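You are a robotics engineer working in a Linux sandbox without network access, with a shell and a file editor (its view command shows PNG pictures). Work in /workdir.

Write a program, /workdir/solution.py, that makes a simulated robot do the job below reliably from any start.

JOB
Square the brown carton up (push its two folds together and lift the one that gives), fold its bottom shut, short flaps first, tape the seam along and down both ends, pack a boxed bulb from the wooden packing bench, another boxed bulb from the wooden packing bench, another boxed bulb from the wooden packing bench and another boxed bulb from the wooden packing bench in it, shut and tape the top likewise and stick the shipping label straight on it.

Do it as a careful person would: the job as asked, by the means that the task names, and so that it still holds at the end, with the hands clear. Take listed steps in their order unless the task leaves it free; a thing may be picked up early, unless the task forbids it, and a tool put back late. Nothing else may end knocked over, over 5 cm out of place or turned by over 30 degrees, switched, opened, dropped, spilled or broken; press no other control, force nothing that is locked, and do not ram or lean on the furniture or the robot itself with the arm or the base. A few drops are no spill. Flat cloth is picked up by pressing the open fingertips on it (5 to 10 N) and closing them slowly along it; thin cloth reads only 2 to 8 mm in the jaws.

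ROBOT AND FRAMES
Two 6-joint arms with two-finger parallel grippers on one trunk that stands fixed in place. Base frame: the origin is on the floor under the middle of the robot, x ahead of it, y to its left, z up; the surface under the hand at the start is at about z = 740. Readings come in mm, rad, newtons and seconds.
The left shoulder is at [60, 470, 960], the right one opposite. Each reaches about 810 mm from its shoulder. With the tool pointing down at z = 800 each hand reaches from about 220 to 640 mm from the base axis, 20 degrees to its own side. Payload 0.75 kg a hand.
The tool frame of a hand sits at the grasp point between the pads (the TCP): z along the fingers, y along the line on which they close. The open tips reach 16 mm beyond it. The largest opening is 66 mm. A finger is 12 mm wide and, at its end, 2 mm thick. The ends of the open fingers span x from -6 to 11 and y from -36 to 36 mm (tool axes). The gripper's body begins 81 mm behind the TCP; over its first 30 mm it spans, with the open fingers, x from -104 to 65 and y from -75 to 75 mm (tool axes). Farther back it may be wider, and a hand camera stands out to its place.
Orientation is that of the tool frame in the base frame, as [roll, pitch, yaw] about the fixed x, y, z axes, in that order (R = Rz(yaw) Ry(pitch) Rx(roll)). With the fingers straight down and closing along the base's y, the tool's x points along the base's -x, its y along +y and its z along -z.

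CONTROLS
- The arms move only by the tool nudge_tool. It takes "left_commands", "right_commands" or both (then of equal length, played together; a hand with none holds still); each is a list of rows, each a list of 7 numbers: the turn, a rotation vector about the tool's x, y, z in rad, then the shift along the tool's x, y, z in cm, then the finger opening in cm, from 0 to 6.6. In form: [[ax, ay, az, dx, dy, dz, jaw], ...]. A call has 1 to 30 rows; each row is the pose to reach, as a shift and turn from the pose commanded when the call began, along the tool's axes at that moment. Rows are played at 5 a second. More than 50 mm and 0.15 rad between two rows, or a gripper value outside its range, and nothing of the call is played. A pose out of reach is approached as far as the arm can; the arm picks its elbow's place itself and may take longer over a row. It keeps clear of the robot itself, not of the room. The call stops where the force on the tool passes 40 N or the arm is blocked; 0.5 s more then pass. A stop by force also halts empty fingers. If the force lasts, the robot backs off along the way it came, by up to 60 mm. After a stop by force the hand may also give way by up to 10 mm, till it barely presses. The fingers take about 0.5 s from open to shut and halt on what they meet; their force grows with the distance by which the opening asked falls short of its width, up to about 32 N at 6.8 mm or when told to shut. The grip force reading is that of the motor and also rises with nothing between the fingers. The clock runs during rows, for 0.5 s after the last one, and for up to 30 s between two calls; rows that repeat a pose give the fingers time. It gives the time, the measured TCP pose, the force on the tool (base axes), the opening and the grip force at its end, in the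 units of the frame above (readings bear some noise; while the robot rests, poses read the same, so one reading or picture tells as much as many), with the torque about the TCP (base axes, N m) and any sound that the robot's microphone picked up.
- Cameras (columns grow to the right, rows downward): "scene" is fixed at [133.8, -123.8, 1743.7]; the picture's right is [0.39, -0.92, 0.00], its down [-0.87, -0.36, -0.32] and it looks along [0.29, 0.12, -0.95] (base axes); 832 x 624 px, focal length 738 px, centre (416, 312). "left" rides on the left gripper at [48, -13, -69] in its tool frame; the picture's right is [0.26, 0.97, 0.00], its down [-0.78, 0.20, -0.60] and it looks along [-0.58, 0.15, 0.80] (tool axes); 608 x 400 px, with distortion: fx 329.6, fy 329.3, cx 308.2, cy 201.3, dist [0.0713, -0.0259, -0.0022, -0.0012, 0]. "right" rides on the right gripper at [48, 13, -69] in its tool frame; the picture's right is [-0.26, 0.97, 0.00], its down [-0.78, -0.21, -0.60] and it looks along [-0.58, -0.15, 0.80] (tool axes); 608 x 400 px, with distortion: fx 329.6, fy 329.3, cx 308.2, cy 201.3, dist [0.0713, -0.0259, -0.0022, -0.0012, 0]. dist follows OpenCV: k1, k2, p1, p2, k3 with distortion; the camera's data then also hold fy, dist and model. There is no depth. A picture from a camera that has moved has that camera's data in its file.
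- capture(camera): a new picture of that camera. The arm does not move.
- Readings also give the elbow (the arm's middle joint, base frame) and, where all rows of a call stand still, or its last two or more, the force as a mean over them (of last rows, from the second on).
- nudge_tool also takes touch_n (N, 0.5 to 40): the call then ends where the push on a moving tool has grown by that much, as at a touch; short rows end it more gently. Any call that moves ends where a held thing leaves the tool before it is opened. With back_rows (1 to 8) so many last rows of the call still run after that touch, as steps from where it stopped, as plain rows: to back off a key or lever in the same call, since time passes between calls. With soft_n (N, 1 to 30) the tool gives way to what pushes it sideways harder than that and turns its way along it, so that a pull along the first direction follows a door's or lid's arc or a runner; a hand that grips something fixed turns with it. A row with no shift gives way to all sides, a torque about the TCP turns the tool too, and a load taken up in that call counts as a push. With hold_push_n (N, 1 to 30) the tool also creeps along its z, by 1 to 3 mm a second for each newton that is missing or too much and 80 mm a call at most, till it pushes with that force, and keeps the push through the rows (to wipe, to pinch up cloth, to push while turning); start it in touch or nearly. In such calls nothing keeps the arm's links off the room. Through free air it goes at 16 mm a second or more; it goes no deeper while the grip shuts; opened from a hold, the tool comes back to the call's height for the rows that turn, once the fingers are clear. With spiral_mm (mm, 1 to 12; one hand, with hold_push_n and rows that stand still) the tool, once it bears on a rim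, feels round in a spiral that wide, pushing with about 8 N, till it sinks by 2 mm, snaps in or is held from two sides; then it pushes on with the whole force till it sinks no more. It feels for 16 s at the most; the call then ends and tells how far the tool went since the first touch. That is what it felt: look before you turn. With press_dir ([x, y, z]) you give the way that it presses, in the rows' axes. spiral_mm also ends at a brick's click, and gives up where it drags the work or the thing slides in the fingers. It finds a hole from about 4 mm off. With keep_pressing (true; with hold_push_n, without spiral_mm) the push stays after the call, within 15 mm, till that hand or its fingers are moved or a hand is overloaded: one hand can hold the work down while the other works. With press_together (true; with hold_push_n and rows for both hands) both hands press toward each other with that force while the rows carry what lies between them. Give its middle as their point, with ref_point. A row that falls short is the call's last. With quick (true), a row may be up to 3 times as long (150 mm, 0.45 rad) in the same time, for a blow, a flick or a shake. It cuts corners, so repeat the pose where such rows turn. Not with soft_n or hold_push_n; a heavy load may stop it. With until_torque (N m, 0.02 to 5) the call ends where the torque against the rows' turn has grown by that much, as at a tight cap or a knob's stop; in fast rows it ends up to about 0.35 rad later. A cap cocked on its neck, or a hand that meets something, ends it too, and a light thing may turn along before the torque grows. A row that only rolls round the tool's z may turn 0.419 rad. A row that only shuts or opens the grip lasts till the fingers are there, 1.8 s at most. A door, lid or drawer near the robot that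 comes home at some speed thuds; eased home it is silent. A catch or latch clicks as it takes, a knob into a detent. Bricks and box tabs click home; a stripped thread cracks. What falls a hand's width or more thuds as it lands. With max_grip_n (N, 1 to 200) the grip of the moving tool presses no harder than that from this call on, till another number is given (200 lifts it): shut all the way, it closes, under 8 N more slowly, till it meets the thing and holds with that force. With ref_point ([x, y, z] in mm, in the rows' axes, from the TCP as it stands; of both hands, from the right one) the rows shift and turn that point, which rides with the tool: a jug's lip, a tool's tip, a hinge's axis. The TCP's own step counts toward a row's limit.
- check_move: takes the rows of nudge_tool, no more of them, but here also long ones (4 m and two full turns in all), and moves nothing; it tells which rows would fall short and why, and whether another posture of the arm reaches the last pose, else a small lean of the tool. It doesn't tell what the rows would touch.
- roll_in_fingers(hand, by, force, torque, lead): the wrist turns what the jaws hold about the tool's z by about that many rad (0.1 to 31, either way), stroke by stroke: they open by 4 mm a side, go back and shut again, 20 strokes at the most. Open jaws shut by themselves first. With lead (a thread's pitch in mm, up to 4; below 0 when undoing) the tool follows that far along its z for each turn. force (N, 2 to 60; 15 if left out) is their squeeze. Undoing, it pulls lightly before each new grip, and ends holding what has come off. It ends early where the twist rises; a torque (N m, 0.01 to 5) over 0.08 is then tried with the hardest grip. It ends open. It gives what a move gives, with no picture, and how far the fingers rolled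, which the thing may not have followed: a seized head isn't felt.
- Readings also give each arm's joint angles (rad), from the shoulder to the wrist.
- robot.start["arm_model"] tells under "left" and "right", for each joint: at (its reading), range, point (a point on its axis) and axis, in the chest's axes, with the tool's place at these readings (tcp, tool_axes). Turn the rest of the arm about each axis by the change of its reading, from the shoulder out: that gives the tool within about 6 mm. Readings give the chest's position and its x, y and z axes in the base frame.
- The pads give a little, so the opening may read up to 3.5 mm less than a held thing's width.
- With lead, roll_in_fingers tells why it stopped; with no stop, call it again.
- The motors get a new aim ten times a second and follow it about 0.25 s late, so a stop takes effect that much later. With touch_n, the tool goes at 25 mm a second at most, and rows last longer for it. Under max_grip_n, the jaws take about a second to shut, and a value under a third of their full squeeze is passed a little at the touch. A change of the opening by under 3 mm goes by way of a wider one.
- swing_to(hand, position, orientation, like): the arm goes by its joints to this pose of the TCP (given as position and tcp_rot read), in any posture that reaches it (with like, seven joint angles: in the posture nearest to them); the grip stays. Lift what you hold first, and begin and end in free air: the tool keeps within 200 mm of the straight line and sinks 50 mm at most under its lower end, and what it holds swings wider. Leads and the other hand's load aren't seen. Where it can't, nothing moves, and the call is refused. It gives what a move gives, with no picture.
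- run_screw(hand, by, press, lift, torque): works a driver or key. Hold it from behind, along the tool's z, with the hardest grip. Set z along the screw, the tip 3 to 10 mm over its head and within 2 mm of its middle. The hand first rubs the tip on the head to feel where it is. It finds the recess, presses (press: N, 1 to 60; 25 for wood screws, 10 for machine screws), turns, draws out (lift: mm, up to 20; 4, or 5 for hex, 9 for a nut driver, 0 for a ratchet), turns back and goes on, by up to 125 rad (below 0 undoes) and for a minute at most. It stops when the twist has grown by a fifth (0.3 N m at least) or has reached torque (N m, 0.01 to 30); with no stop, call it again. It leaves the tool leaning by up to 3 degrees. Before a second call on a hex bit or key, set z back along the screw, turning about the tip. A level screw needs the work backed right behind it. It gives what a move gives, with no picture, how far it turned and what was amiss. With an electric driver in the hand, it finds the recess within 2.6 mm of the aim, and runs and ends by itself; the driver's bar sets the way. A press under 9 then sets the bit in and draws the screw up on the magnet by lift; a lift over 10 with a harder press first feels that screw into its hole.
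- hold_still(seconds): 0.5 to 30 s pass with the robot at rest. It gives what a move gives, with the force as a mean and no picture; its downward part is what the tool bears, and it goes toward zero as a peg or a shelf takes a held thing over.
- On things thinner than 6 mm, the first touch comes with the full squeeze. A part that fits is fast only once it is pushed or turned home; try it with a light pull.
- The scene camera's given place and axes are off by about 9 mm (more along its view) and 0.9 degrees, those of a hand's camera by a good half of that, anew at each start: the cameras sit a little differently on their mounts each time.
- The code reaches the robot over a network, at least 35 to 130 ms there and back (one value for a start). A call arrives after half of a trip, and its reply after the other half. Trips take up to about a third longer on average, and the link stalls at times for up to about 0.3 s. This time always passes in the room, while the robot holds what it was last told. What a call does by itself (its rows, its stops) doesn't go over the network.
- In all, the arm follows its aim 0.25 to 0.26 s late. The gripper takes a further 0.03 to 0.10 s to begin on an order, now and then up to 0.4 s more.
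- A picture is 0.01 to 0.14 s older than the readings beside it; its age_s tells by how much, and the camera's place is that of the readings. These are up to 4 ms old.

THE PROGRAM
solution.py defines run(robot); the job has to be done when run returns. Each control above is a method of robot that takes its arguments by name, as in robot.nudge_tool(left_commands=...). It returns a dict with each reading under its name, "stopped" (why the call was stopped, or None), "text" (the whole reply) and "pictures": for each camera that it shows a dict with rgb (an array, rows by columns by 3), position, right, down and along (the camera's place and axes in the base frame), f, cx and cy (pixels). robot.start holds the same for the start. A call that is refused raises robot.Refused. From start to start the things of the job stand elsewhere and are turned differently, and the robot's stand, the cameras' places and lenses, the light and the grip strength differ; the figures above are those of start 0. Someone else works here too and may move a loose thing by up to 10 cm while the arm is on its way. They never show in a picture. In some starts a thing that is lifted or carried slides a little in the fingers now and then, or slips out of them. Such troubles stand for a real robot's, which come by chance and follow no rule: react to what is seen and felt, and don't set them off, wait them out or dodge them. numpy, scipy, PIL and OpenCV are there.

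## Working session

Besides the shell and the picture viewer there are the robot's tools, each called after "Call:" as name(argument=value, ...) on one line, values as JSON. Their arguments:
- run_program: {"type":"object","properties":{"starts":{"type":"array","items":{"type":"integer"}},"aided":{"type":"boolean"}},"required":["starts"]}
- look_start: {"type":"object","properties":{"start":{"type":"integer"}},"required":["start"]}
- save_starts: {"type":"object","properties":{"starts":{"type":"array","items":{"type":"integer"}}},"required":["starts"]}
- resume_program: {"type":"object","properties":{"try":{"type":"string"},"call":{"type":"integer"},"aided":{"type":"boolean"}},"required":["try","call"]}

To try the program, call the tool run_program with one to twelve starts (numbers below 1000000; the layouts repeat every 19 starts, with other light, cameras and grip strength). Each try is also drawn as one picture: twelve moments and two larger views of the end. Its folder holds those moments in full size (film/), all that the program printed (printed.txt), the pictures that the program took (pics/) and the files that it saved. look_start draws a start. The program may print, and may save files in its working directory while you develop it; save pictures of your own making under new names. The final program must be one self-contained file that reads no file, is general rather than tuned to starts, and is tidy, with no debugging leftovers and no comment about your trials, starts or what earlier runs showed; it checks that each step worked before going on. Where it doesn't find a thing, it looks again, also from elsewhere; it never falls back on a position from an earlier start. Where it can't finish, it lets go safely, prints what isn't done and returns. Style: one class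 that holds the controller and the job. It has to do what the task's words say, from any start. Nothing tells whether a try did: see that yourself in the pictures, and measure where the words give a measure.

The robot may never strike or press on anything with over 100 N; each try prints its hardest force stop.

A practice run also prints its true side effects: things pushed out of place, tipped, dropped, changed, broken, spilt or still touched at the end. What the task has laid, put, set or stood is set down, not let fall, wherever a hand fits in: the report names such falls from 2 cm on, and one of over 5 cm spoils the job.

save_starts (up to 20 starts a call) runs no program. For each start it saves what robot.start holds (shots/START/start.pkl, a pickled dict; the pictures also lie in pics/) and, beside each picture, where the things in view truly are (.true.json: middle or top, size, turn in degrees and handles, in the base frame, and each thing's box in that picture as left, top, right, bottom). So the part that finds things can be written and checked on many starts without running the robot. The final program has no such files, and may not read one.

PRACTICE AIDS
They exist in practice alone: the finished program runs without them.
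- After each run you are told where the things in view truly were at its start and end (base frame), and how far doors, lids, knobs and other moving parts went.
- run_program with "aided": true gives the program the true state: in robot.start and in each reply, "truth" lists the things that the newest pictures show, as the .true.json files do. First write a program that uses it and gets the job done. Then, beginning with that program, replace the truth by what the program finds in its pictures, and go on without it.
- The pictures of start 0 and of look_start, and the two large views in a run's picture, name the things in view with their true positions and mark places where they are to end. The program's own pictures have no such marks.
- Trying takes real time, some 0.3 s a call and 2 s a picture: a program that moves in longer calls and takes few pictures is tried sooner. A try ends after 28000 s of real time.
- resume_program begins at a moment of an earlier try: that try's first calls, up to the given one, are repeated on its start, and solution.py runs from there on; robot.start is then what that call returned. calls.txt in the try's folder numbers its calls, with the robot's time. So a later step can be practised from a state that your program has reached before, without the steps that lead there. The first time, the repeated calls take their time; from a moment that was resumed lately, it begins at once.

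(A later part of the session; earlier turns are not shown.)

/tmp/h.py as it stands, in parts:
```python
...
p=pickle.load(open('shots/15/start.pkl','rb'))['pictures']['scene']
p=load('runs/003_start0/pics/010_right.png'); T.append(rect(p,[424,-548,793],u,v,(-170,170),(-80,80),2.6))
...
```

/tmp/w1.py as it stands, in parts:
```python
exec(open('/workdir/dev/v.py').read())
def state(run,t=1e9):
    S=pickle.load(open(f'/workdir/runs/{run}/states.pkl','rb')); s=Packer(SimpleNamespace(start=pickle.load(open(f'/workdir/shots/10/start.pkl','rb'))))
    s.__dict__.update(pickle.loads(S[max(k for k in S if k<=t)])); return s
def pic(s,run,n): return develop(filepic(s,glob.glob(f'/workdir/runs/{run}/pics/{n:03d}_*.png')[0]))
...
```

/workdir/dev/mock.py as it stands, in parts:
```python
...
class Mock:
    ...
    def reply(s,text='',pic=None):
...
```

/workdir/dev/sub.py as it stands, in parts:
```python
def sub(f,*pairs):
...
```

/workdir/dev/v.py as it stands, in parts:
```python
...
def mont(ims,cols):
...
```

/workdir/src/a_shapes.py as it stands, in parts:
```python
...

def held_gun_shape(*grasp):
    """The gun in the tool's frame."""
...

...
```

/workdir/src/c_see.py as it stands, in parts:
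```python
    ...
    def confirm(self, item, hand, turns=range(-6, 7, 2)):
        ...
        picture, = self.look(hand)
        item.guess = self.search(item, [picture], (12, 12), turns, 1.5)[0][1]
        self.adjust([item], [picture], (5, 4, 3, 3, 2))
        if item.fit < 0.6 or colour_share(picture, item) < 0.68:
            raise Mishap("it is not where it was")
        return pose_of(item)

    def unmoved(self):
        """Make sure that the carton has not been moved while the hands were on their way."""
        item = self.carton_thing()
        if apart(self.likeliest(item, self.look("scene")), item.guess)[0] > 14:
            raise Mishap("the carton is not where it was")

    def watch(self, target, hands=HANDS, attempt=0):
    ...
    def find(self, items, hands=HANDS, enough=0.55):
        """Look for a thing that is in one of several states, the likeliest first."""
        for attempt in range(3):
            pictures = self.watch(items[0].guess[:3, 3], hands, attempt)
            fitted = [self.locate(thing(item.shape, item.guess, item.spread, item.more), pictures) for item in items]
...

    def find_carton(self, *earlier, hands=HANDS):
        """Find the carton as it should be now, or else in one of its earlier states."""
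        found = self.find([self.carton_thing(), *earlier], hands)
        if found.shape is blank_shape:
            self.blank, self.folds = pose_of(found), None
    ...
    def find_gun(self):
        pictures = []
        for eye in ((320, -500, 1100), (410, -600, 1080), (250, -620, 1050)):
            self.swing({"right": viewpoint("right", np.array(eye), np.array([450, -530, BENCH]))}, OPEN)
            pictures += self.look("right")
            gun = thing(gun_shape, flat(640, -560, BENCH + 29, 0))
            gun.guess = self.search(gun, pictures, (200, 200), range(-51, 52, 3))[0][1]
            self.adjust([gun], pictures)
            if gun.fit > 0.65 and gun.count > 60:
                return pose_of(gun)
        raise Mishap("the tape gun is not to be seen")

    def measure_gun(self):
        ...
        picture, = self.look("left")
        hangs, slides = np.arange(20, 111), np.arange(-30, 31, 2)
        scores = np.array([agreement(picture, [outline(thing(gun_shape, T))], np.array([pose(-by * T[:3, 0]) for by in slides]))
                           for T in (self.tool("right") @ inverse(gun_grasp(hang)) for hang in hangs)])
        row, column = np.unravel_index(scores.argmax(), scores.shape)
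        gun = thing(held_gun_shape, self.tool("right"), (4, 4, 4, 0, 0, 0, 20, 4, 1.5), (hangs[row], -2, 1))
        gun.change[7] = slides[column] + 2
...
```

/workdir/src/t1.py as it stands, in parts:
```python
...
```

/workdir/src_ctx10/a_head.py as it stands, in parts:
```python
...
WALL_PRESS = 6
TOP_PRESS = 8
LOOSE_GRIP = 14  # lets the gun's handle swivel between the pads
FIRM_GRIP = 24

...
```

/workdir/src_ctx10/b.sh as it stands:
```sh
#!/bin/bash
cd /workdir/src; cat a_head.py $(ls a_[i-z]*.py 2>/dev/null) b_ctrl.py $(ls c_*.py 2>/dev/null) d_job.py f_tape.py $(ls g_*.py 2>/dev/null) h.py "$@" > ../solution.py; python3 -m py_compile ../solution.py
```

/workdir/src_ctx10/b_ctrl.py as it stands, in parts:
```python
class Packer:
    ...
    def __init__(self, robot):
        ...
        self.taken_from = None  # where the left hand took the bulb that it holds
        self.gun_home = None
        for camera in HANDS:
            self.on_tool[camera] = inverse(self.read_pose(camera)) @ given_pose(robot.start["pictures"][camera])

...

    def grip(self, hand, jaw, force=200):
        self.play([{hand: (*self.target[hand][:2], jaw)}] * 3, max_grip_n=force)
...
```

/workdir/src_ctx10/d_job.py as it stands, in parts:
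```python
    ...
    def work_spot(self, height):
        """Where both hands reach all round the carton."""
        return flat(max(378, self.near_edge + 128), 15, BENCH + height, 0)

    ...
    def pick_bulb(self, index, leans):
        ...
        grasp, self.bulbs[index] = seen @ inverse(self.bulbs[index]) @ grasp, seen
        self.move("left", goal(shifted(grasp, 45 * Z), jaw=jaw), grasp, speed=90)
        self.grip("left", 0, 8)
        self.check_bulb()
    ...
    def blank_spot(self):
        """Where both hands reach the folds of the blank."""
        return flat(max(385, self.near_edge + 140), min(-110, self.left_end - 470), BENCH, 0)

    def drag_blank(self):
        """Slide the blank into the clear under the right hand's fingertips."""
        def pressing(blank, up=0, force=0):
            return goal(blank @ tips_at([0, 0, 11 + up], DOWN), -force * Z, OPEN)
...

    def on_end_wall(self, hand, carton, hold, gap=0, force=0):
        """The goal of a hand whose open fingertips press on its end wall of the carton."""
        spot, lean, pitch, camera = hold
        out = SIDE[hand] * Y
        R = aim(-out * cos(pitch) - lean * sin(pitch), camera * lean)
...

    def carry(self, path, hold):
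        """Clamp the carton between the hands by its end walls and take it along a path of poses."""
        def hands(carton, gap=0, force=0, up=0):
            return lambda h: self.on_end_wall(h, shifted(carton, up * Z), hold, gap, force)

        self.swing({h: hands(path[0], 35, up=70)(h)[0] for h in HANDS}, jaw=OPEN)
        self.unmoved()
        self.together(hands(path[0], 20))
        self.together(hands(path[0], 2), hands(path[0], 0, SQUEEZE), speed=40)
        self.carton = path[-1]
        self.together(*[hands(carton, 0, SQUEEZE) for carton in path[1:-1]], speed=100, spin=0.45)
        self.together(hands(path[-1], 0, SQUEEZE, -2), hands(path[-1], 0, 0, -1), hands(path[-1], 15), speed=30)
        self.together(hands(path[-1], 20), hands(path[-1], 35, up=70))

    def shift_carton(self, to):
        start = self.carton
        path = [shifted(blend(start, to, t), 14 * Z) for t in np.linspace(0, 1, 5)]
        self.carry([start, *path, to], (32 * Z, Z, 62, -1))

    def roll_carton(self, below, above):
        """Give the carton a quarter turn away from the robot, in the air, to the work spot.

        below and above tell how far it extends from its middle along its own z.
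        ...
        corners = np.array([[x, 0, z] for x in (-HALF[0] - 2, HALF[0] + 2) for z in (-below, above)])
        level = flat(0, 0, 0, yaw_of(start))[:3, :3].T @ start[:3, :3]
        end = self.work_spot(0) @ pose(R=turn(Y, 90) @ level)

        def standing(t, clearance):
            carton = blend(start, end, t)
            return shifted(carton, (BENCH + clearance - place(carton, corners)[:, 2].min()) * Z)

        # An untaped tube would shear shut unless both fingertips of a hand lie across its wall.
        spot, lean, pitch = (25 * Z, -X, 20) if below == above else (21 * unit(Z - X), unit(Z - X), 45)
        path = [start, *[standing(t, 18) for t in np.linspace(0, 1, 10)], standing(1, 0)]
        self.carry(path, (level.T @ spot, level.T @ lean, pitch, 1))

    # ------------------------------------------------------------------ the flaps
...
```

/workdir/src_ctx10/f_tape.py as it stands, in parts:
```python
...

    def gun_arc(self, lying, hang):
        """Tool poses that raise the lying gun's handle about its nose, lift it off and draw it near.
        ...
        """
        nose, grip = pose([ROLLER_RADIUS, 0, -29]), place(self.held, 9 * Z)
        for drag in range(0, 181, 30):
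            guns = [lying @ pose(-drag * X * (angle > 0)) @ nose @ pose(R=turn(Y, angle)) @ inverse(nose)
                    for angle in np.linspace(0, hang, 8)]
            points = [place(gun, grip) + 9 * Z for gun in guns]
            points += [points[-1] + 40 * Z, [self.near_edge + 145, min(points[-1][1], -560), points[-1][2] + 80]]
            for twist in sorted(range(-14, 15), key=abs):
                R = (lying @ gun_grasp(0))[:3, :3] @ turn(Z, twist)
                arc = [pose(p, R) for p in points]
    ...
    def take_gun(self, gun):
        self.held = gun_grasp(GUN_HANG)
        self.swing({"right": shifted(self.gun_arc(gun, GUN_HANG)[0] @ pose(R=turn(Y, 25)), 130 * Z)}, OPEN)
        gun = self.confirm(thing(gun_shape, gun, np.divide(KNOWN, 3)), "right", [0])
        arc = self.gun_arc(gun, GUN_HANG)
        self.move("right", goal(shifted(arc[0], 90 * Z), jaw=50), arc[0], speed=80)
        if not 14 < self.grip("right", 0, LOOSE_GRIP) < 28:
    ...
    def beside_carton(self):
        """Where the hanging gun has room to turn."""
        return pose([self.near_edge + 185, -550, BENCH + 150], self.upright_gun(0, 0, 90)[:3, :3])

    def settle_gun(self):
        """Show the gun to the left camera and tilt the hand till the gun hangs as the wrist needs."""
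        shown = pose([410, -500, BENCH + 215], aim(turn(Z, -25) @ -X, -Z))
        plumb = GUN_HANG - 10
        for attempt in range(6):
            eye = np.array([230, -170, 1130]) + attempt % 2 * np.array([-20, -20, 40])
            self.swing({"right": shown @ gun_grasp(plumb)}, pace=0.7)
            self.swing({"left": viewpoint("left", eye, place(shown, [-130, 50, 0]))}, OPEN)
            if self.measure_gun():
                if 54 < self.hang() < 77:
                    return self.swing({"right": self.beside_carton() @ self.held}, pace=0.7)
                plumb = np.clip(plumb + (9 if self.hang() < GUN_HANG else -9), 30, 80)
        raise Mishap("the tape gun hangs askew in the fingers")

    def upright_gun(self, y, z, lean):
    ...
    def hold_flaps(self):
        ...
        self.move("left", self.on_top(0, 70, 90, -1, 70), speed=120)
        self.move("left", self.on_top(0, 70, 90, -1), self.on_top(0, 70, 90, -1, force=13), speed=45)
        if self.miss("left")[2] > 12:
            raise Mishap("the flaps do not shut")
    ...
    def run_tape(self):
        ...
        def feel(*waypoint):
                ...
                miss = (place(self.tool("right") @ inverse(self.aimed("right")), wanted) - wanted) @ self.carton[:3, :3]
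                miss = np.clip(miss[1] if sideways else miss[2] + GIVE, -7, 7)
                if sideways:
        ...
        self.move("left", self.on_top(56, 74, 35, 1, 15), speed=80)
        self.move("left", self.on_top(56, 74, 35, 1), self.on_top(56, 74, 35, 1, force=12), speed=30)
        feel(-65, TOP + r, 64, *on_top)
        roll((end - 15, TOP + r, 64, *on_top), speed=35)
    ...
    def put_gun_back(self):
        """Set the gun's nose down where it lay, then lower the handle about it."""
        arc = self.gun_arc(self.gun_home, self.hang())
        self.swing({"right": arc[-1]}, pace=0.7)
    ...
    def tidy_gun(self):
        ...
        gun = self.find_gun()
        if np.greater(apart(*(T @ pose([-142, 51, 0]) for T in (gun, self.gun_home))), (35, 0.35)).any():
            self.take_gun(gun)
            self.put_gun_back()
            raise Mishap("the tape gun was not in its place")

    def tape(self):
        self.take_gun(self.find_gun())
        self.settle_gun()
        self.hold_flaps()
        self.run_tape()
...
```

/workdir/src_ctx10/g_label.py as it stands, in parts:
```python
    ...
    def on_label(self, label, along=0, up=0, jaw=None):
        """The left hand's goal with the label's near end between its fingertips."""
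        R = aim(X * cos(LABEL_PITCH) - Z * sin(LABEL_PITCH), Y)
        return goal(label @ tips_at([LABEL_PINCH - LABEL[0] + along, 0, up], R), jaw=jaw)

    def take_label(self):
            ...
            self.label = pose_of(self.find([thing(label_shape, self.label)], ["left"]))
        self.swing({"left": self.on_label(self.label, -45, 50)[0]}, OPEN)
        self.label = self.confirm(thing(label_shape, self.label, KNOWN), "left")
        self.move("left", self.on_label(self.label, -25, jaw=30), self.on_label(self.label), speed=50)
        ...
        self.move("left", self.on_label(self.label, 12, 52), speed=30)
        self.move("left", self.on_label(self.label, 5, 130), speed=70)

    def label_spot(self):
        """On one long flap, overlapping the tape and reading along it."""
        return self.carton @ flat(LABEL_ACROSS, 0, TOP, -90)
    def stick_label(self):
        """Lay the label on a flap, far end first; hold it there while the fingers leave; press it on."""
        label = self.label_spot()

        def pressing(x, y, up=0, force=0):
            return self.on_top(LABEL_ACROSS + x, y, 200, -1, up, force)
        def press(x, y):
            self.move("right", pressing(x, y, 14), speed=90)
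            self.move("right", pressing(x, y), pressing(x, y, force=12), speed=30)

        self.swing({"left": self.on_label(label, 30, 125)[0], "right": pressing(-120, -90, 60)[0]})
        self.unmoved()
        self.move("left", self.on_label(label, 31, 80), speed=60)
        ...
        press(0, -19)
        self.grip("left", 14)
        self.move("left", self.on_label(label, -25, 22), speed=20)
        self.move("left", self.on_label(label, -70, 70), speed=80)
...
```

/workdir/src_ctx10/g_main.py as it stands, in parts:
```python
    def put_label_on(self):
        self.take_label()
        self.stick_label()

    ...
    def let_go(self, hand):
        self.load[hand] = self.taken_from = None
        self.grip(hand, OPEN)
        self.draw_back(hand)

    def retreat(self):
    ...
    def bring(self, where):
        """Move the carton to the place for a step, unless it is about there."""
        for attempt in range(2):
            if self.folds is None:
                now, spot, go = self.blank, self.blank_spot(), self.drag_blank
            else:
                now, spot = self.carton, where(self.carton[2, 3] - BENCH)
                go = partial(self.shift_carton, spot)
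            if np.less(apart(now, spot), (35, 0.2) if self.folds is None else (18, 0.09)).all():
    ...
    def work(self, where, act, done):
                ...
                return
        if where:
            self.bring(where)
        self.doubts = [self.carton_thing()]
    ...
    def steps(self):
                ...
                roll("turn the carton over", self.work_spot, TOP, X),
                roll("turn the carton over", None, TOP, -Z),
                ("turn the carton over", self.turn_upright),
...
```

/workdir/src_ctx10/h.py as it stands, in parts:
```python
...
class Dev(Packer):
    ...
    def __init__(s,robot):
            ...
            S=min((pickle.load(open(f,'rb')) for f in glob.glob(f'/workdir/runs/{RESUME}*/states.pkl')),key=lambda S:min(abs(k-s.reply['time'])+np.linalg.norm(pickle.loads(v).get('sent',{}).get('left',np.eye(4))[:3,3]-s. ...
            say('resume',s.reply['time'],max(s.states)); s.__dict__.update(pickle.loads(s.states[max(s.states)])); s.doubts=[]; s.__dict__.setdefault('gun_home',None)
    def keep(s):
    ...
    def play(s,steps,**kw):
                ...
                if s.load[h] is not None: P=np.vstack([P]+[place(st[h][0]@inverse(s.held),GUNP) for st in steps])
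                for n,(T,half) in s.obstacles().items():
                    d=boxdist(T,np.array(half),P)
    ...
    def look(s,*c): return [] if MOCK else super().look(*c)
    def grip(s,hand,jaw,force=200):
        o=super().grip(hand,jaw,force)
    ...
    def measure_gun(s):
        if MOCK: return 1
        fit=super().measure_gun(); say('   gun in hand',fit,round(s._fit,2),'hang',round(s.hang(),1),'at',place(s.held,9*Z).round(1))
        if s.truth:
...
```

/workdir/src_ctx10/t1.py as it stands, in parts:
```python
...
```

View /tmp/m.png

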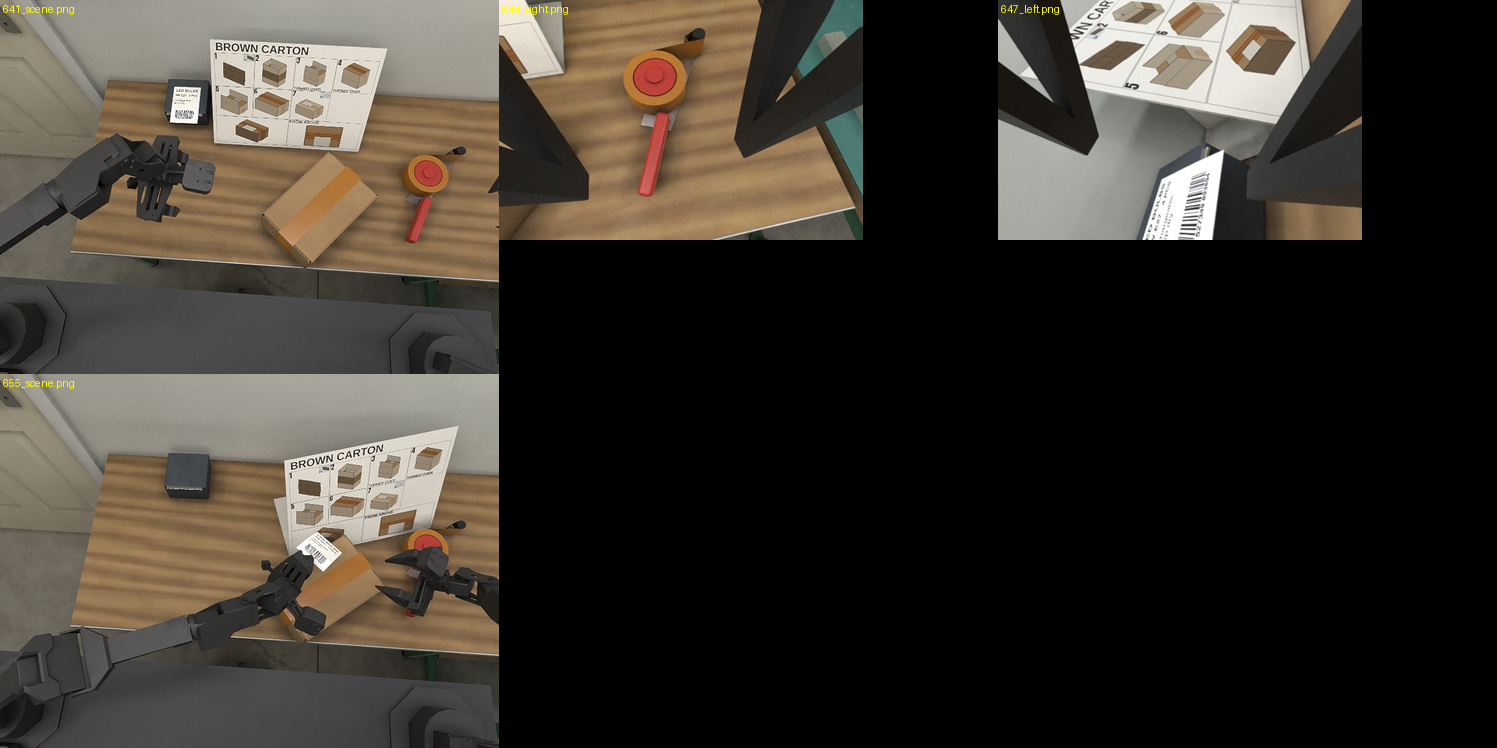

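```bash
cd /workdir/src; cat > /tmp/p.py <<'E'
exec(open('/workdir/dev/sub.py').read())
sub('a_shapes.py',('''def held_gun_shape(''','''def overturned_gun_shape():
    corners = (-187, 12), (-47, 1), (-3, -6), (3, 4), (-81, 70), (-187, 69), (-187, 12)
    colours = spots(RED, range(-285, -195, 12), (34,), -15) + spots(WHITE, range(-170, -79, 18), (25, 55), -29)
    return lines(*[[x, y, -29] for x, y in corners]) + block([52, 9.7, 14.4], [-241, 34, 0]), colours


def gun_thing(T, spread=FLAT):
    return thing(gun_shape if T[2, 2] > 0 else overturned_gun_shape, T, spread)


def held_gun_shape('''))
sub('c_see.py',('''        item.guess = self.search(item, [picture], (12, 12), turns, 1.5)[0][1]
        self.adjust([item], [picture], (5, 4, 3, 3, 2))
        if item.fit < 0.6 or colour_share(picture, item) < 0.68:
''','''        expected, item.guess = item.guess, self.search(item, [picture], (24, 24), turns, 1.5)[0][1]
        self.adjust([item], [picture], (5, 4, 3, 3, 2))
        if item.fit < 0.66 or colour_share(picture, item) < 0.72 or apart(expected, item.guess)[0] > 20:
'''),
('''    def unmoved(self):
        """Make sure that the carton has not been moved while the hands were on their way."""
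        item = self.carton_thing()
        if apart(self.likeliest(item, self.look("scene")), item.guess)[0] > 14:
            raise Mishap("the carton is not where it was")
''','''    def carton_moved(self):
        """Whether the carton has been moved while the hands were on their way."""
        item = self.carton_thing()
        return apart(self.likeliest(item, self.look("scene")), item.guess)[0] > 14

    def unmoved(self):
        if self.carton_moved():
            raise Mishap("the carton is not where it was")
'''),
('''        pictures = []
        for eye in ((320, -500, 1100), (410, -600, 1080), (250, -620, 1050)):
            self.swing({"right": viewpoint("right", np.array(eye), np.array([450, -530, BENCH]))}, OPEN)
            pictures += self.look("right")
            gun = thing(gun_shape, flat(640, -560, BENCH + 29, 0))
            gun.guess = self.search(gun, pictures, (200, 200), range(-51, 52, 3))[0][1]
            self.adjust([gun], pictures)
            if gun.fit > 0.65 and gun.count > 60:
                return pose_of(gun)
''','''        """Find the tape gun on the right half of the bench, whichever way round it lies."""
        pictures = []
        for eye in ((320, -500, 1100), (410, -600, 1080), (250, -620, 1050)):
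            self.swing({"right": viewpoint("right", np.array(eye), np.array([450, -530, BENCH]))}, OPEN)
            pictures += self.look("right")
            for side in (0, 180):
                gun = gun_thing(pose([540, -560, BENCH + 29], turn(X, side)))
                gun.guess = self.search(gun, pictures[-2:], (320, 290), range(0, 360, 4), 5)[0][1]
                self.adjust([gun], pictures)
                if gun.fit > 0.65 and gun.count > 60 and colour_share(pictures[-1], gun) > 0.7:
                    return pose_of(gun)
'''),
('''(hangs[row], -2, 1))''','''(hangs[row], -2, below))'''),
('''        hangs, slides = np.arange(20, 111), np.arange(-30, 31, 2)
''','''        hangs, slides, below = np.arange(20, 121), np.arange(-60, 31, 2), -10 - place(self.held, 9 * Z)[2]
'''),
('''inverse(gun_grasp(hang)) for hang in hangs)''','''inverse(gun_grasp(hang, 0, below)) for hang in hangs)'''),
)
sub('b_ctrl.py',('''    def grip(self,''','''    def press_down(self, hand, on_surface, force):
        """Press on a level surface. The arm's push falls short by as much as the hand sinks, so follow it."""
        up = 0
        self.move(hand, on_surface(0, 0), speed=45)
        for attempt in range(3):
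            self.move(hand, on_surface(up, force), speed=30)
            if self.miss(hand)[2] > -1:
                return
            up += self.miss(hand)[2]

    def grip(self,'''),
('''        self.gun_home = None
''','''        self.gun_home = None
        self.has_label = False
'''))
sub('d_job.py',('''self.near_edge + 128), 15, BENCH + height, 0)''','''self.near_edge + 128), min(15, self.left_end - 352), BENCH + height, 0)'''),
('''        """Where both hands reach the folds of the blank."""
        return flat(max(385, self.near_edge + 140), min(-110, self.left_end - 470), BENCH, 0)
''','''        """Where both hands reach the folds of the blank, and its flaps stay short of the label."""
        label = place(self.label, sheet(-LABEL[0], 0, -LABEL[1], LABEL[1]))[:, 0].min()
        return flat(min(max(385, self.near_edge + 140), label - 158), min(-110, self.left_end - 470), BENCH, 0)
'''),
('''        self.move("left", goal(shifted(grasp, 45 * Z), jaw=jaw), grasp, speed=90)
''','''        self.move("left", goal(shifted(grasp, 45 * Z), jaw=jaw), speed=90)
        self.move("left", grasp, speed=90, touch_n=18)
'''),
('''    def on_end_wall(self, hand, carton, hold, gap=0, force=0):
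        """The goal of a hand whose open fingertips press on its end wall of the carton."""
        spot, lean, pitch, camera = hold
''','''    def on_end_wall(self, hand, carton, hold, pitch, gap, force):
        """The goal of a hand whose open fingertips press on its end wall of the carton."""
        spot, lean, camera = hold
'''),
('''    def carry(self, path, hold):
        """Clamp the carton between the hands by its end walls and take it along a path of poses."""
        def hands(carton, gap=0, force=0, up=0):
            return lambda h: self.on_end_wall(h, shifted(carton, up * Z), hold, gap, force)

        self.swing({h: hands(path[0], 35, up=70)(h)[0] for h in HANDS}, jaw=OPEN)
        self.unmoved()
        self.together(hands(path[0], 20))
        self.together(hands(path[0], 2), hands(path[0], 0, SQUEEZE), speed=40)
        self.carton = path[-1]
        self.together(*[hands(carton, 0, SQUEEZE) for carton in path[1:-1]], speed=100, spin=0.45)
        self.together(hands(path[-1], 0, SQUEEZE, -2), hands(path[-1], 0, 0, -1), hands(path[-1], 15), speed=30)
        self.together(hands(path[-1], 20), hands(path[-1], 35, up=70))

    def shift_carton(self, to):
        start = self.carton
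        path = [shifted(blend(start, to, t), 14 * Z) for t in np.linspace(0, 1, 5)]
        self.carry([start, *path, to], (32 * Z, Z, 62, -1))
''','''    def carry(self, path, hold, pitches):
        """Clamp the carton between the hands by its end walls and take it along a path of poses.

        Each hand takes the first of the pitches, a pair for the start and the end, that it can reach with.
        """
        def holding(hand, pair, stop, gap=0, force=0, up=0):
            return self.on_end_wall(hand, shifted(path[stop], up * Z), hold, np.linspace(*pair, len(path))[stop], gap, force)

        def hands(*stage, **more):
            return lambda h: holding(h, chosen[h], *stage, **more)

        stages = [(0, 35, 0, 70), *[(stop, 0) for stop in range(len(path))], (-1, 35, 0, 70)]
        chosen = {h: max(pitches, key=lambda pair: all(solve(h, holding(h, pair, *stage)[0], 0.1) is not None for stage in stages))
                  for h in HANDS}
        self.swing({h: hands(0, 35, up=70)(h)[0] for h in HANDS}, jaw=OPEN)
        self.unmoved()
        self.together(hands(0, 20))
        self.together(hands(0, 2), hands(0, 0, SQUEEZE), speed=40)
        self.carton = path[-1]
        self.together(*[hands(stop, 0, SQUEEZE) for stop in range(1, len(path) - 1)], speed=100, spin=0.45)
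        self.together(hands(-1, 0, SQUEEZE, -2), hands(-1, 0, 0, -1), hands(-1, 15), speed=30)
        self.together(hands(-1, 20), hands(-1, 35, up=70))

    def carton_level(self):
        """How the carton is turned, leaving aside its yaw."""
        return turn(Z, -yaw_of(self.carton)) @ self.carton[:3, :3]

    def shift_carton(self, to):
        start, up = self.carton, self.carton_level()[2]
        path = [shifted(blend(start, to, t), 14 * Z) for t in np.linspace(0, 1, 5)]
        self.carry([start, *path, to], (32 * up, up, -1), [(62, 62), (50, 62), (40, 62), (30, 62)])
'''),
('''        """Give the carton a quarter turn away from the robot, in the air, to the work spot.
''','''        """Give the carton a quarter turn away from the robot, in the air, and take it to the work spot.
'''),
('''        start = self.carton
        corners = np.array(''','''        start, level = self.carton, self.carton_level()
        corners = np.array('''),
('''        level = flat(0, 0, 0, yaw_of(start))[:3, :3].T @ start[:3, :3]
        end = self.work_spot(0) @ pose(R=turn(Y, 90) @ level)

        def standing(t, clearance):
            carton = blend(start, end, t)
            return shifted(carton, (BENCH + clearance - place(carton, corners)[:, 2].min()) * Z)

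        # An untaped tube would shear shut unless both fingertips of a hand lie across its wall.
        spot, lean, pitch = (25 * Z, -X, 20) if below == above else (21 * unit(Z - X), unit(Z - X), 45)
        path = [start, *[standing(t, 18) for t in np.linspace(0, 1, 10)], standing(1, 0)]
        self.carry(path, (level.T @ spot, level.T @ lean, pitch, 1))
''','''        end = turned = self.work_spot(0) @ pose(R=turn(Y, 90) @ level)
        lean = Z * cos(38) - X * sin(38)
        spot, pitches = 21 * lean, [(30, 50), (22, 50), (40, 50)]
        if below == above:
            # An untaped tube would shear shut unless both fingertips of a hand lie across its wall.
            spot, lean, pitches = 25 * Z, -X, [(20, 20), (12, 20), (28, 20)]
            turned = shifted(end, min(self.blank_spot()[0, 3] - end[0, 3], 0) * X)

        def standing(carton, room):
            return shifted(carton, (BENCH + room - place(carton, corners)[:, 2].min()) * Z)

        path = [start, *[standing(blend(start, turned, t), 18) for t in np.linspace(0, 1, 10)], standing(end, 18), standing(end, 0)]
        self.carry(path, (level.T @ spot, level.T @ lean, 1), pitches)
'''))
sub('f_tape.py',('''    def gun_arc(self, lying, hang):''','''    def gun_arc(self, lying):'''),
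('''        nose, grip = pose([ROLLER_RADIUS, 0, -29]), place(self.held, 9 * Z)
''','''        overturned = lying[2, 2] < 0
        nose, grip = pose([ROLLER_RADIUS, 0, 29 if overturned else -29]), place(self.held, 9 * Z)
'''),
('''pose(-drag * X * (angle > 0))''','''pose(-drag * X * (angle != 0))'''),
('''for angle in np.linspace(0, hang, 8)]''','''for angle in np.linspace(0, self.hang() - 180 * overturned, 8)]'''),
('''            points += [points[-1] + 40 * Z, [self.near_edge + 145, min(points[-1][1], -560), points[-1][2] + 80]]
''','''            points += [points[-1] + 35 * Z, [self.near_edge + 175, min(points[-1][1], -560), points[-1][2] + 40]]
'''),
('''(lying @ gun_grasp(0))[:3, :3]''','''(lying @ gun_grasp(180 * overturned))[:3, :3]'''),
('''        self.held = gun_grasp(GUN_HANG)
        self.swing({"right": shifted(self.gun_arc(gun, GUN_HANG)[0] @ pose(R=turn(Y, 25)), 130 * Z)}, OPEN)
        gun = self.confirm(thing(gun_shape, gun, np.divide(KNOWN, 3)), "right", [0])
        arc = self.gun_arc(gun, GUN_HANG)
''','''        """Take the gun by its handle and raise it. It is carried low, in case it slips."""
        self.held = gun_grasp(GUN_HANG) if gun[2, 2] > 0 else gun_grasp(180 - GUN_HANG, 0, -11)
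        self.swing({"right": shifted(self.gun_arc(gun)[0] @ pose(R=turn(Y, 25)), 130 * Z)}, OPEN)
        gun = self.confirm(gun_thing(gun, np.divide(KNOWN, 3)), "right", [0])
        arc = self.gun_arc(gun)
'''),
('''self.near_edge + 185, -550, BENCH + 150]''','''self.near_edge + 195, -550, BENCH + 50]'''),
('''        """Show the gun to the left camera and tilt the hand till the gun hangs as the wrist needs."""
        shown = pose([410, -500, BENCH + 215], aim(turn(Z, -25) @ -X, -Z))
        plumb = GUN_HANG - 10
        for attempt in range(6):
            eye = np.array([230, -170, 1130]) + attempt % 2 * np.array([-20, -20, 40])
            self.swing({"right": shown @ gun_grasp(plumb)}, pace=0.7)
            self.swing({"left": viewpoint("left", eye, place(shown, [-130, 50, 0]))}, OPEN)
            if self.measure_gun():
                if 54 < self.hang() < 77:
                    return self.swing({"right": self.beside_carton() @ self.held}, pace=0.7)
                plumb = np.clip(plumb + (9 if self.hang() < GUN_HANG else -9), 30, 80)
        raise Mishap("the tape gun hangs askew in the fingers")
''','''        """Show the gun to the left camera; let it swivel by its weight till it hangs as the wrist needs."""
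        shown = pose([self.near_edge + 190, -520, BENCH + 50], aim(turn(Z, -25) @ -X, -Z))
        self.swing({"right": shown @ gun_grasp(GUN_HANG)}, pace=0.7)
        for attempt in range(6):
            eye = np.array([230, -170, 1130]) + attempt % 2 * np.array([-20, -20, 20])
            self.swing({"left": viewpoint("left", eye, place(shown, [-130, 50, 0]))}, OPEN)
            if self.measure_gun():
                if 63 < self.hang() < 77:
                    return
                self.swing({"right": shown @ gun_grasp(70 + np.sign(70 - self.hang()) * (14 + 3 * attempt))}, pace=0.7)
                self.grip("right", 0, LOOSE_GRIP)
                self.grip("right", 0, FIRM_GRIP)
                self.swing({"right": shown @ gun_grasp(GUN_HANG)}, pace=0.7)
        raise Mishap("the tape gun hangs askew in the fingers")

    def fetch_gun(self):
        """Take up the gun ready for taping. One that has fallen over or slid in the fingers is laid down first."""
        for attempt in range(3):
            self.take_gun(self.find_gun())
            self.settle_gun()
            along, _, across = place(self.held, 9 * Z)
            if abs(along + 218) < 25 and across < -6:
                return self.swing({"right": self.beside_carton() @ self.held}, pace=0.7)
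            self.put_gun_back()
        raise Mishap("the tape gun does not sit in the fingers")
'''),
('''        self.move("left", self.on_top(0, 70, 90, -1), self.on_top(0, 70, 90, -1, force=13), speed=45)
''','''        self.press_down("left", partial(self.on_top, 0, 70, 90, -1), HOLD_PRESS)
'''),
('''        self.move("left", self.on_top(56, 74, 35, 1), self.on_top(56, 74, 35, 1, force=12), speed=30)
''','''        self.press_down("left", partial(self.on_top, 56, 74, 35, 1), HOLD_PRESS + 3)
'''),
('''            for attempt in range(3):
                roll(waypoint, speed=15)''','''            for attempt in range(2):
                roll(waypoint, speed=15)'''),
('''miss[2] + GIVE, -7, 7)''','''miss[2] + GIVE, -7 + 2 * attempt, 7 - 2 * attempt)'''),
('''self.gun_arc(self.gun_home, self.hang())''','''self.gun_arc(self.gun_home)'''),
('''        if np.greater(apart(*(T @ pose([-142, 51, 0]) for T in (gun, self.gun_home))), (35, 0.35)).any():
            self.take_gun(gun)
''','''        if np.greater(apart(*(T @ pose([-142, 51, 0]) for T in (gun, self.gun_home))), (35, 0.35)).any():
            self.take_gun(gun)
            self.settle_gun()
'''),
('''        self.take_gun(self.find_gun())
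        self.settle_gun()
        self.hold_flaps()''','''        self.fetch_gun()
        self.hold_flaps()'''))
sub('a_head.py',('''TOP_PRESS = 8
''','''TOP_PRESS = 8
HOLD_PRESS = 14
'''))
sub('g_label.py',('''        self.move("left", self.on_label(self.label, 5, 130), speed=70)
''','''        self.move("left", self.on_label(self.label, 5, 130), speed=70)
        self.has_label = True
        self.move("left", shifted(self.aimed("left"), [420 - self.aimed("left")[0, 3], 0, 30]), speed=120)
'''),
('''        label = self.label_spot()

        def pressing''','''        def pressing'''),
('''            self.move("right", pressing(x, y), pressing(x, y, force=12), speed=30)

        self.swing({"left": self.on_label(label, 30, 125)[0], "right": pressing(-120, -90, 60)[0]})
''','''            self.press_down("right", partial(pressing, x, y), 12)

        label = self.label_spot()
        self.swing({"left": self.on_label(label, 30, 125)[0], "right": pressing(-120, -90, 60)[0]})
'''),
('''        self.grip("left", 14)
''','''        self.has_label = False
        self.grip("left", 14)
'''),
('''        self.take_label()
        self.stick_label()''','''        if not self.has_label:
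            self.take_label()
        self.stick_label()'''))
sub('c_see.py',('''    def carton_moved(self):
        """Whether the carton has been moved while the hands were on their way."""
        item = self.carton_thing()
        return apart(self.likeliest(item, self.look("scene")), item.guess)[0] > 14

    def unmoved(self):
        if self.carton_moved():
''','''    def unmoved(self):
        """Make sure that the carton has not been moved while the hands were on their way."""
        item = self.carton_thing()
        if apart(self.likeliest(item, self.look("scene")), item.guess)[0] > 14:
'''),
('''    def find_carton(self, *earlier, hands=HANDS):
        """Find the carton as it should be now, or else in one of its earlier states."""
        found = self.find([self.carton_thing(), *earlier], hands)
''','''    def find_carton(self, *earlier):
        """Find the carton as it should be now, or else in one of its earlier states."""
        found = self.find([self.carton_thing(), *earlier], ["right"] if self.has_label else HANDS)
'''))
sub('g_main.py',('''        self.grip(hand, OPEN)
        self.draw_back(hand)
''','''        if hand == "right" or not self.has_label:
            self.grip(hand, OPEN)
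        self.draw_back(hand)
'''),
('''        if where:
            self.bring(where)''','''        if where and not self.has_label:
            self.bring(where)'''),
('''                now, spot = self.carton, where(self.carton[2, 3] - BENCH)
''','''                now, spot = self.carton, where(self.carton[2, 3] - BENCH) @ pose(R=self.carton_level())
'''),
('''roll("turn the carton over", None, TOP, -Z),''','''roll("turn the carton over", self.work_spot, TOP, -Z),'''))
sub('h.py',("s.__dict__.setdefault('gun_home',None)","s.__dict__.setdefault('gun_home',None); s.__dict__.setdefault('has_label',False)"),
("""                for n,(T,half) in s.obstacles().items():""","""                if s.load[h] is not None and s.load[h][0]>3:
                    lo=min(place(st[h][0]@inverse(s.held),GUNP)[:,2].min() for st in steps)-BENCH
                    if lo<18: o.append(f'gun low {lo:.0f}')
                if h=='left' and s.has_label and 'swing' in [f.name for f in traceback.extract_stack()]: P=np.vstack([P]+[place(st[h][0],[[-38,0,115],[38,0,115]]) for st in steps])
                for n,(T,half) in s.obstacles().items():"""),
("        if MOCK: return 1\n","        if MOCK: s.held=gun_grasp(float(os.environ.get('H',70))); return 1\n"),
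("    def grip(s,hand","""    def press_down(s,hand,*a):
        super().press_down(hand,*a)
        if not MOCK and hand=='left': say('   hold',f0(s.miss(hand)),'z',round(s.tool(hand)[2,3]-s.carton[2,3],1),'F',f0(s.reply[hand+'_ft_force']))
    def grip(s,hand"""))
E
python3 /tmp/p.py && ./b.sh t1.py && ../dev/allk.sh
```

```text
Traceback (most recent call last):
  File "/tmp/p.py", line 260, in <module>
    sub('g_label.py',('''        self.move("left", self.on_label(self.label, 5, 130), speed=70)
    ~~~^^^^^^^^^^^^^^^^^^^^^^^^^^^^^^^^^^^^^^^^^^^^^^^^^^^^^^^^^^^^^^^^^^^^^^^^^^^^^^^^^^^^^^^^
  File "<string>", line 4, in sub
AssertionError: ('g_label.py', '        self.take_label()\n        self.stick_label()', 0)
```

```bash
cd /workdir/src; cat ../dev/sub.py; grep -n "def put_label_on" -A4 *.py; python3 - <<'E'
s=open('/tmp/p.py').read()
i=s.index("sub('g_label.py'")
open('/tmp/p2.py','w').write("exec(open('/workdir/dev/sub.py').read())\n"+s[i:].replace("""),
('''        self.take_label()
        self.stick_label()''',""","""))
sub('g_main.py',('''        self.take_label()
        self.stick_label()''',"""))
E
grep -c has_label g_label.py; python3 /tmp/p2.py && ./b.sh t1.py && ../dev/allk.sh
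```

```text
def sub(f,*pairs):
    s=open('/workdir/src/'+f).read()
    for a,b in pairs:
        assert s.count(a)==1,(f,a,s.count(a)); s=s.replace(a,b)
    open('/workdir/src/'+f,'w').write(s)
g_main.py:2:    def put_label_on(self):
g_main.py-3-        self.take_label()
g_main.py-4-        self.stick_label()
g_main.py-5-
g_main.py-6-    def label_shows(self):
0
K=0 put_gun_back:1415 gun low 1|put_gun_back:1416 gun low 1|   tape shows True|carry:1148 Lfeeder 2|carry:1149 Lplat 3|put_gun_back:1415 gun low 1|put_gun_back:1416 gun low 1|   tape shows True|press_down:620 hands 28|
K=1 square:1111 Lb 5; Lb 5|put_gun_back:1415 gun low 1|put_gun_back:1416 gun low 1|   tape shows True|put_gun_back:1415 gun low 1|put_gun_back:1416 gun low 1|   tape shows True|take_label:1454 Ljoints [ 0.92  1.19  0.69 -1.16  1.12  0.12] [ 0.92  1.19  0.69 -1.16  1.12  0.12]|take_label:1455 Ljoints [ 0.9   1.14  0.65 -1.16  1.12  0.02] [ 0.91  1.18  0.68 -1.13  1.14  0.1 ]|
K=2 square:1111 Lb 5; Lb 5|put_gun_back:1415 gun low 1|put_gun_back:1416 gun low 1|   tape shows True|put_gun_back:1415 gun low 1|put_gun_back:1416 gun low 1|   tape shows True|press_down:620 hands 28|press_down:622 hands 33|
K=3 put_gun_back:1415 gun low 1|put_gun_back:1416 gun low 1|   tape shows True|put_gun_back:1415 gun low 1|put_gun_back:1416 gun low 1|   tape shows True|press_down:620 hands 28|press_down:622 hands 33|mock done 409 calls 1095 s|
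K=4 put_gun_back:1415 gun low 1|put_gun_back:1416 gun low 1|   tape shows True|carry:1148 Lfeeder 2|carry:1149 Lplat 3|put_gun_back:1415 gun low 1|put_gun_back:1416 gun low 1|   tape shows True|press_down:620 hands 28|
K=5 put_gun_back:1415 gun low 1|put_gun_back:1416 gun low 1|   tape shows True|put_gun_back:1415 gun low 1|put_gun_back:1416 gun low 1|   tape shows True|press_down:620 hands 28|press_down:622 hands 33|mock done 409 calls 1097 s|
K=6 square:1111 Lb 5; Lb 5|put_gun_back:1415 gun low 1|put_gun_back:1416 gun low 1|   tape shows True|put_gun_back:1415 gun low 1|put_gun_back:1416 gun low 1|   tape shows True|press_down:620 hands 28|press_down:622 hands 33|
K=7 put_gun_back:1415 gun low 1|put_gun_back:1416 gun low 1|   tape shows True|carry:1148 Lfeeder 2|carry:1149 Lplat 3|put_gun_back:1415 gun low 1|put_gun_back:1416 gun low 1|   tape shows True|press_down:620 hands 28|
K=8 put_gun_back:1415 gun low 1|put_gun_back:1416 gun low 1|   tape shows True|put_gun_back:1415 gun low 1|put_gun_back:1416 gun low 1|   tape shows True|press_down:620 hands 28|press_down:622 hands 33|mock done 409 calls 1097 s|
K=9 put_gun_back:1415 gun low 1|put_gun_back:1416 gun low 1|   tape shows True|put_gun_back:1415 gun low 1|put_gun_back:1416 gun low 1|   tape shows True|press_down:620 hands 28|press_down:622 hands 33|mock done 409 calls 1096 s|
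K=10 put_gun_back:1415 gun low 1|put_gun_back:1416 gun low 1|   tape shows True|carry:1148 Lfeeder -0|carry:1149 Lfeeder -0|carry:1149 Lplat 3|put_gun_back:1415 gun low 1|put_gun_back:1416 gun low 1|   tape shows True|
K=11 put_gun_back:1415 gun low 1|put_gun_back:1416 gun low 1|   tape shows True|put_gun_back:1415 gun low 1|put_gun_back:1416 gun low 1|   tape shows True|press_down:620 hands 28|press_down:622 hands 33|mock done 409 calls 1096 s|
K=12 put_gun_back:1415 gun low 1|put_gun_back:1416 gun low 1|   tape shows True|put_gun_back:1415 gun low 1|put_gun_back:1416 gun low 1|   tape shows True|press_down:620 hands 28|press_down:622 hands 33|mock done 411 calls 1113 s|
K=13 put_gun_back:1415 gun low 1|put_gun_back:1416 gun low 1|   tape shows True|put_gun_back:1415 gun low 1|put_gun_back:1416 gun low 1|   tape shows True|press_down:620 hands 28|press_down:622 hands 33|mock done 409 calls 1095 s|
K=14 put_gun_back:1415 gun low 1|put_gun_back:1416 gun low 1|   tape shows True|put_gun_back:1415 gun low 1|put_gun_back:1416 gun low 1|   tape shows True|press_down:620 hands 28|press_down:622 hands 33|mock done 411 calls 1105 s|
K=15 put_gun_back:1415 gun low 1|put_gun_back:1416 gun low 1|   tape shows True|carry:1148 Lfeeder 2|carry:1149 Lplat 3|put_gun_back:1415 gun low 1|put_gun_back:1416 gun low 1|   tape shows True|press_down:620 hands 28|
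K=16 square:1111 Lb 5; Lb 5|put_gun_back:1415 gun low 1|put_gun_back:1416 gun low 1|   tape shows True|put_gun_back:1415 gun low 1|put_gun_back:1416 gun low 1|   tape shows True|take_label:1454 Ljoints [ 0.91  1.16  0.73 -1.16  1.2   0.18] [ 0.91  1.16  0.73 -1.16  1.2   0.18]|press_down:620 hands 28|
K=17 put_gun_back:1415 gun low 1|put_gun_back:1416 gun low 1|   tape shows True|put_gun_back:1415 gun low 1|put_gun_back:1416 gun low 1|   tape shows True|press_down:620 hands 28|press_down:622 hands 33|mock done 409 calls 1099 s|
K=18 put_gun_back:1415 gun low 1|put_gun_back:1416 gun low 1|   tape shows True|carry:1148 Lfeeder 2|carry:1149 Lplat 3|put_gun_back:1415 gun low 1|put_gun_back:1416 gun low 1|   tape shows True|press_down:620 hands 28|
```

```bash
cd /workdir/src; sed -i 's/spread_flaps\\|/spread_flaps\\|put_gun_back.*gun low\\|tape shows\\|press_down.*hands\\|mock done\\|/' ../dev/allk.sh; cat > /tmp/p.py <<'E'
exec(open('/workdir/dev/sub.py').read())
sub('d_job.py',('''        lean = Z * cos(38) - X * sin(38)
        spot, pitches = 21 * lean, [(30, 50), (22, 50), (40, 50)]
''','''        spot, lean, pitches = 21 * unit(Z - X), unit(Z - X), [(32, 48), (24, 48), (16, 48)]
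'''))
E
python3 /tmp/p.py; ./b.sh t1.py; ../dev/allk.sh 0 1 7 9 10 17; K=0 python3 ../dev/mock.py 10 | grep -B3 plat; sed -n 1146,1150p ../solution.py; for H in 64 77; do echo H=$H; H=$H ../dev/allk.sh 0 2 10 8; done
```

```text
K=0 carry:1149 Lplat 3|
K=1 square:1111 Lb 5; Lb 5|take_label:1453 Ljoints [ 0.92  1.19  0.69 -1.16  1.12  0.12] [ 0.92  1.19  0.69 -1.16  1.12  0.12]|take_label:1454 Ljoints [ 0.9   1.14  0.65 -1.16  1.12  0.02] [ 0.91  1.18  0.68 -1.13  1.14  0.1 ]|
K=7 carry:1149 Lplat 3|
K=9 
K=10 carry:1149 Lplat 3|
K=17 
== 20 fold the top shut 732.4
== 21 fold the top shut 764.4
== 22 tape the top 795.6
  ! carry:1148 left plat 7
  ! carry:1149 left plat 3
  ! run_tape:1391 left plat 7
        self.carton = path[-1]
        self.together(*[hands(stop, 0, SQUEEZE) for stop in range(1, len(path) - 1)], speed=100, spin=0.45)
        self.together(hands(-1, 0, SQUEEZE, -2), hands(-1, 0, 0, -1), hands(-1, 15), speed=30)
        self.together(hands(-1, 20), hands(-1, 35, up=70))

H=64
K=0 carry:1149 Lplat 3|
K=2 square:1111 Lb 5; Lb 5|
K=10 carry:1149 Lplat 3|
K=8 
H=77
K=0 Trying to tape the bottom: the tape gun hangs askew in the fingers|RETREAT s.Mishap: the tape gun hangs askew in the fingers ['tape:1432', 'fetch_gun:1323', 'settle_gun:1317']|Trying to tape the bottom: the tape gun hangs askew in the fingers|RETREAT s.Mishap: the tape gun hangs askew in the fingers ['tape:1432', 'fetch_gun:1323', 'settle_gun:1317']|Trying to tape the bottom: the tape gun hangs askew in the fingers|RETREAT s.Mishap: the tape gun hangs askew in the fingers ['tape:1432', 'fetch_gun:1323', 'settle_gun:1317']|Trying to tape the bottom: the tape gun hangs askew in the fingers|RETREAT s.Mishap: the tape gun hangs askew in the fingers ['tape:1432', 'fetch_gun:1323', 'settle_gun:1317']|FAILED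 tape the bottom|
K=2 square:1111 Lb 5; Lb 5|Trying to tape the bottom: the tape gun hangs askew in the fingers|RETREAT s.Mishap: the tape gun hangs askew in the fingers ['tape:1432', 'fetch_gun:1323', 'settle_gun:1317']|Trying to tape the bottom: the tape gun hangs askew in the fingers|RETREAT s.Mishap: the tape gun hangs askew in the fingers ['tape:1432', 'fetch_gun:1323', 'settle_gun:1317']|Trying to tape the bottom: the tape gun hangs askew in the fingers|RETREAT s.Mishap: the tape gun hangs askew in the fingers ['tape:1432', 'fetch_gun:1323', 'settle_gun:1317']|Trying to tape the bottom: the tape gun hangs askew in the fingers|RETREAT s.Mishap: the tape gun hangs askew in the fingers ['tape:1432', 'fetch_gun:1323', 'settle_gun:1317']|
K=10 Trying to tape the bottom: the tape gun hangs askew in the fingers|RETREAT s.Mishap: the tape gun hangs askew in the fingers ['tape:1432', 'fetch_gun:1323', 'settle_gun:1317']|Trying to tape the bottom: the tape gun hangs askew in the fingers|RETREAT s.Mishap: the tape gun hangs askew in the fingers ['tape:1432', 'fetch_gun:1323', 'settle_gun:1317']|Trying to tape the bottom: the tape gun hangs askew in the fingers|RETREAT s.Mishap: the tape gun hangs askew in the fingers ['tape:1432', 'fetch_gun:1323', 'settle_gun:1317']|Trying to tape the bottom: the tape gun hangs askew in the fingers|RETREAT s.Mishap: the tape gun hangs askew in the fingers ['tape:1432', 'fetch_gun:1323', 'settle_gun:1317']|FAILED tape the bottom|
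K=8 Trying to tape the bottom: the tape gun hangs askew in the fingers|RETREAT s.Mishap: the tape gun hangs askew in the fingers ['tape:1432', 'fetch_gun:1323', 'settle_gun:1317']|Trying to tape the bottom: the tape gun hangs askew in the fingers|RETREAT s.Mishap: the tape gun hangs askew in the fingers ['tape:1432', 'fetch_gun:1323', 'settle_gun:1317']|Trying to tape the bottom: the tape gun hangs askew in the fingers|RETREAT s.Mishap: the tape gun hangs askew in the fingers ['tape:1432', 'fetch_gun:1323', 'settle_gun:1317']|Trying to tape the bottom: the tape gun hangs askew in the fingers|RETREAT s.Mishap: the tape gun hangs askew in the fingers ['tape:1432', 'fetch_gun:1323', 'settle_gun:1317']|FAILED tape the bottom|
```

```bash
cd /workdir/src; cat > /tmp/p.py <<'E'
exec(open('/workdir/dev/sub.py').read())
sub('g_label.py',('''        R = aim(X * cos(LABEL_PITCH) - Z * sin(LABEL_PITCH), Y)
''','''        R = turn(Z, self.label_twist) @ aim(X * cos(LABEL_PITCH) - Z * sin(LABEL_PITCH), Y)
'''),('''        self.swing({"left": self.on_label(self.label, -45, 50)[0]}, OPEN)
''','''        for self.label_twist in (0, -8, -16):
            if solve("left", self.on_label(self.label, 5)[0], 0.12) is not None:
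                break
        self.swing({"left": self.on_label(self.label, -45, 50)[0]}, OPEN)
'''))
sub('b_ctrl.py',('''        self.has_label = False
''','''        self.has_label = False
        self.label_twist = 0  # of the hand against the label, where the arm would not reach otherwise
'''))
E
python3 /tmp/p.py; ./b.sh t1.py; ../dev/allk.sh 1 16 6 8 3; cat > /tmp/a.py <<'E'
exec(open('/tmp/w1.py').read())
for run,ns in (('081_start25',(616,619,622)),('081_start25',nums('081_start25','right')[-16:][:3]),('081_start8',(644,))):
  s=state(run); P=[]
  for n in ns:
    P.append(pic(s,run,n))
    for side in (0,180):
        t0=time.process_time(); gun = gun_thing(pose([540, -560, BENCH + 29], turn(X, side)))
        r=s.search(gun, P[-2:], (320, 290), range(0, 360, 4), 5)[0]; gun.guess=r[1]; s.adjust([gun],P)
        print(run,n,side,round(r[0]),xyy(pose_of(gun)),round(gun.fit,2),gun.count,round(colour_share(P[-1],gun),2),round(time.process_time()-t0,1))
E
python3 /tmp/a.py
```

```text
K=1 square:1112 Lb 5; Lb 5|
K=16 square:1112 Lb 5; Lb 5|
K=6 square:1112 Lb 5; Lb 5|
K=8 
K=3 
081_start25 616 0 10 [ 383.1 -643.1  -38.5] 0.46 115.0 0.2 2.2
081_start25 616 180 22 [ 395.9 -419.8 -143.9] 0.64 84.0 1.0 1.7
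081_start25 619 0 21 [ 455.  -561.1   15.5] 0.42 247.0 0.55 4.6
081_start25 619 180 40 [ 395.1 -419.5 -144.3] 0.51 170.0 1.0 3.8
081_start25 622 0 18 [ 453.8 -566.6   13. ] 0.36 360.0 0.18 5.1
081_start25 622 180 42 [ 396.3 -420.4 -144.7] 0.59 240.0 1.0 4.1
081_start25 532 0 5 [ 293.5 -377.3  -58.9] 0.45 83.0 0.0 1.6
081_start25 532 180 11 [ 573.8 -368.1   63.4] 0.59 85.0 0.47 1.3
081_start25 545 0 7 [ 550.3 -286.3 -113.7] 0.41 147.0 0.0 3.8
081_start25 545 180 13 [ 684.3 -414.    64.7] 0.47 98.0 0.71 3.1
081_start25 549 0 36 [ 721.7 -591.3   20.2] 0.99 135.0 1.0 4.7
081_start25 549 180 20 [ 491.  -483.4    7.7] 0.38 164.0 0.8 3.8
081_start8 644 0 50 [ 587.7 -610.1  -24.1] 0.92 160.0 1.0 2.4
081_start8 644 180 13 [ 526.9 -361.9   -5.4] 0.44 84.0 0.85 1.8
```

```bash
cd /workdir; cat > /tmp/a.py <<'E'
exec(open('/tmp/w1.py').read())
run='081_start25'; s=state(run); P=[pic(s,run,n) for n in (616,619,622,613)]
C=np.array([(-187, 12), (-47, 1), (-3, -6), (3, 4), (-81, 70), (-187, 69)],float)
def shp(*v):
    c=np.reshape(v[:12],(6,2)); c=np.r_[c,c[:1]]
    return lines(*[[x, y, v[12]] for x, y in c]) + block([52, 9.7, 14.4], [-241, 34, 0]), []
g=thing(shp,flat(311,-544,767,34)@pose(R=turn(X,180))@pose([142,-51,0]),(3,3,0,0,0,.02)+(8,)*12+(3,),np.r_[C.ravel(),-29])
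s.adjust([g],P,(10,8,8,6,6,5,4,3,3,2,2)); print(g.fit,g.change[:6],(g.more+g.change[6:]).round())
mont([draw(p,[g]) if p.camera!='scene' else draw(p,[g],2,(560,420,832,624)) for p in P],2)
E
python3 /tmp/a.py
```

```text
0.7484276729559748 [-1.8  0.9  0.   0.   0.  -0. ] [-184.   16.  -49.    2.   -5.  -10.    1.    1.  -82.   71. -185.   70.  -32.]
```

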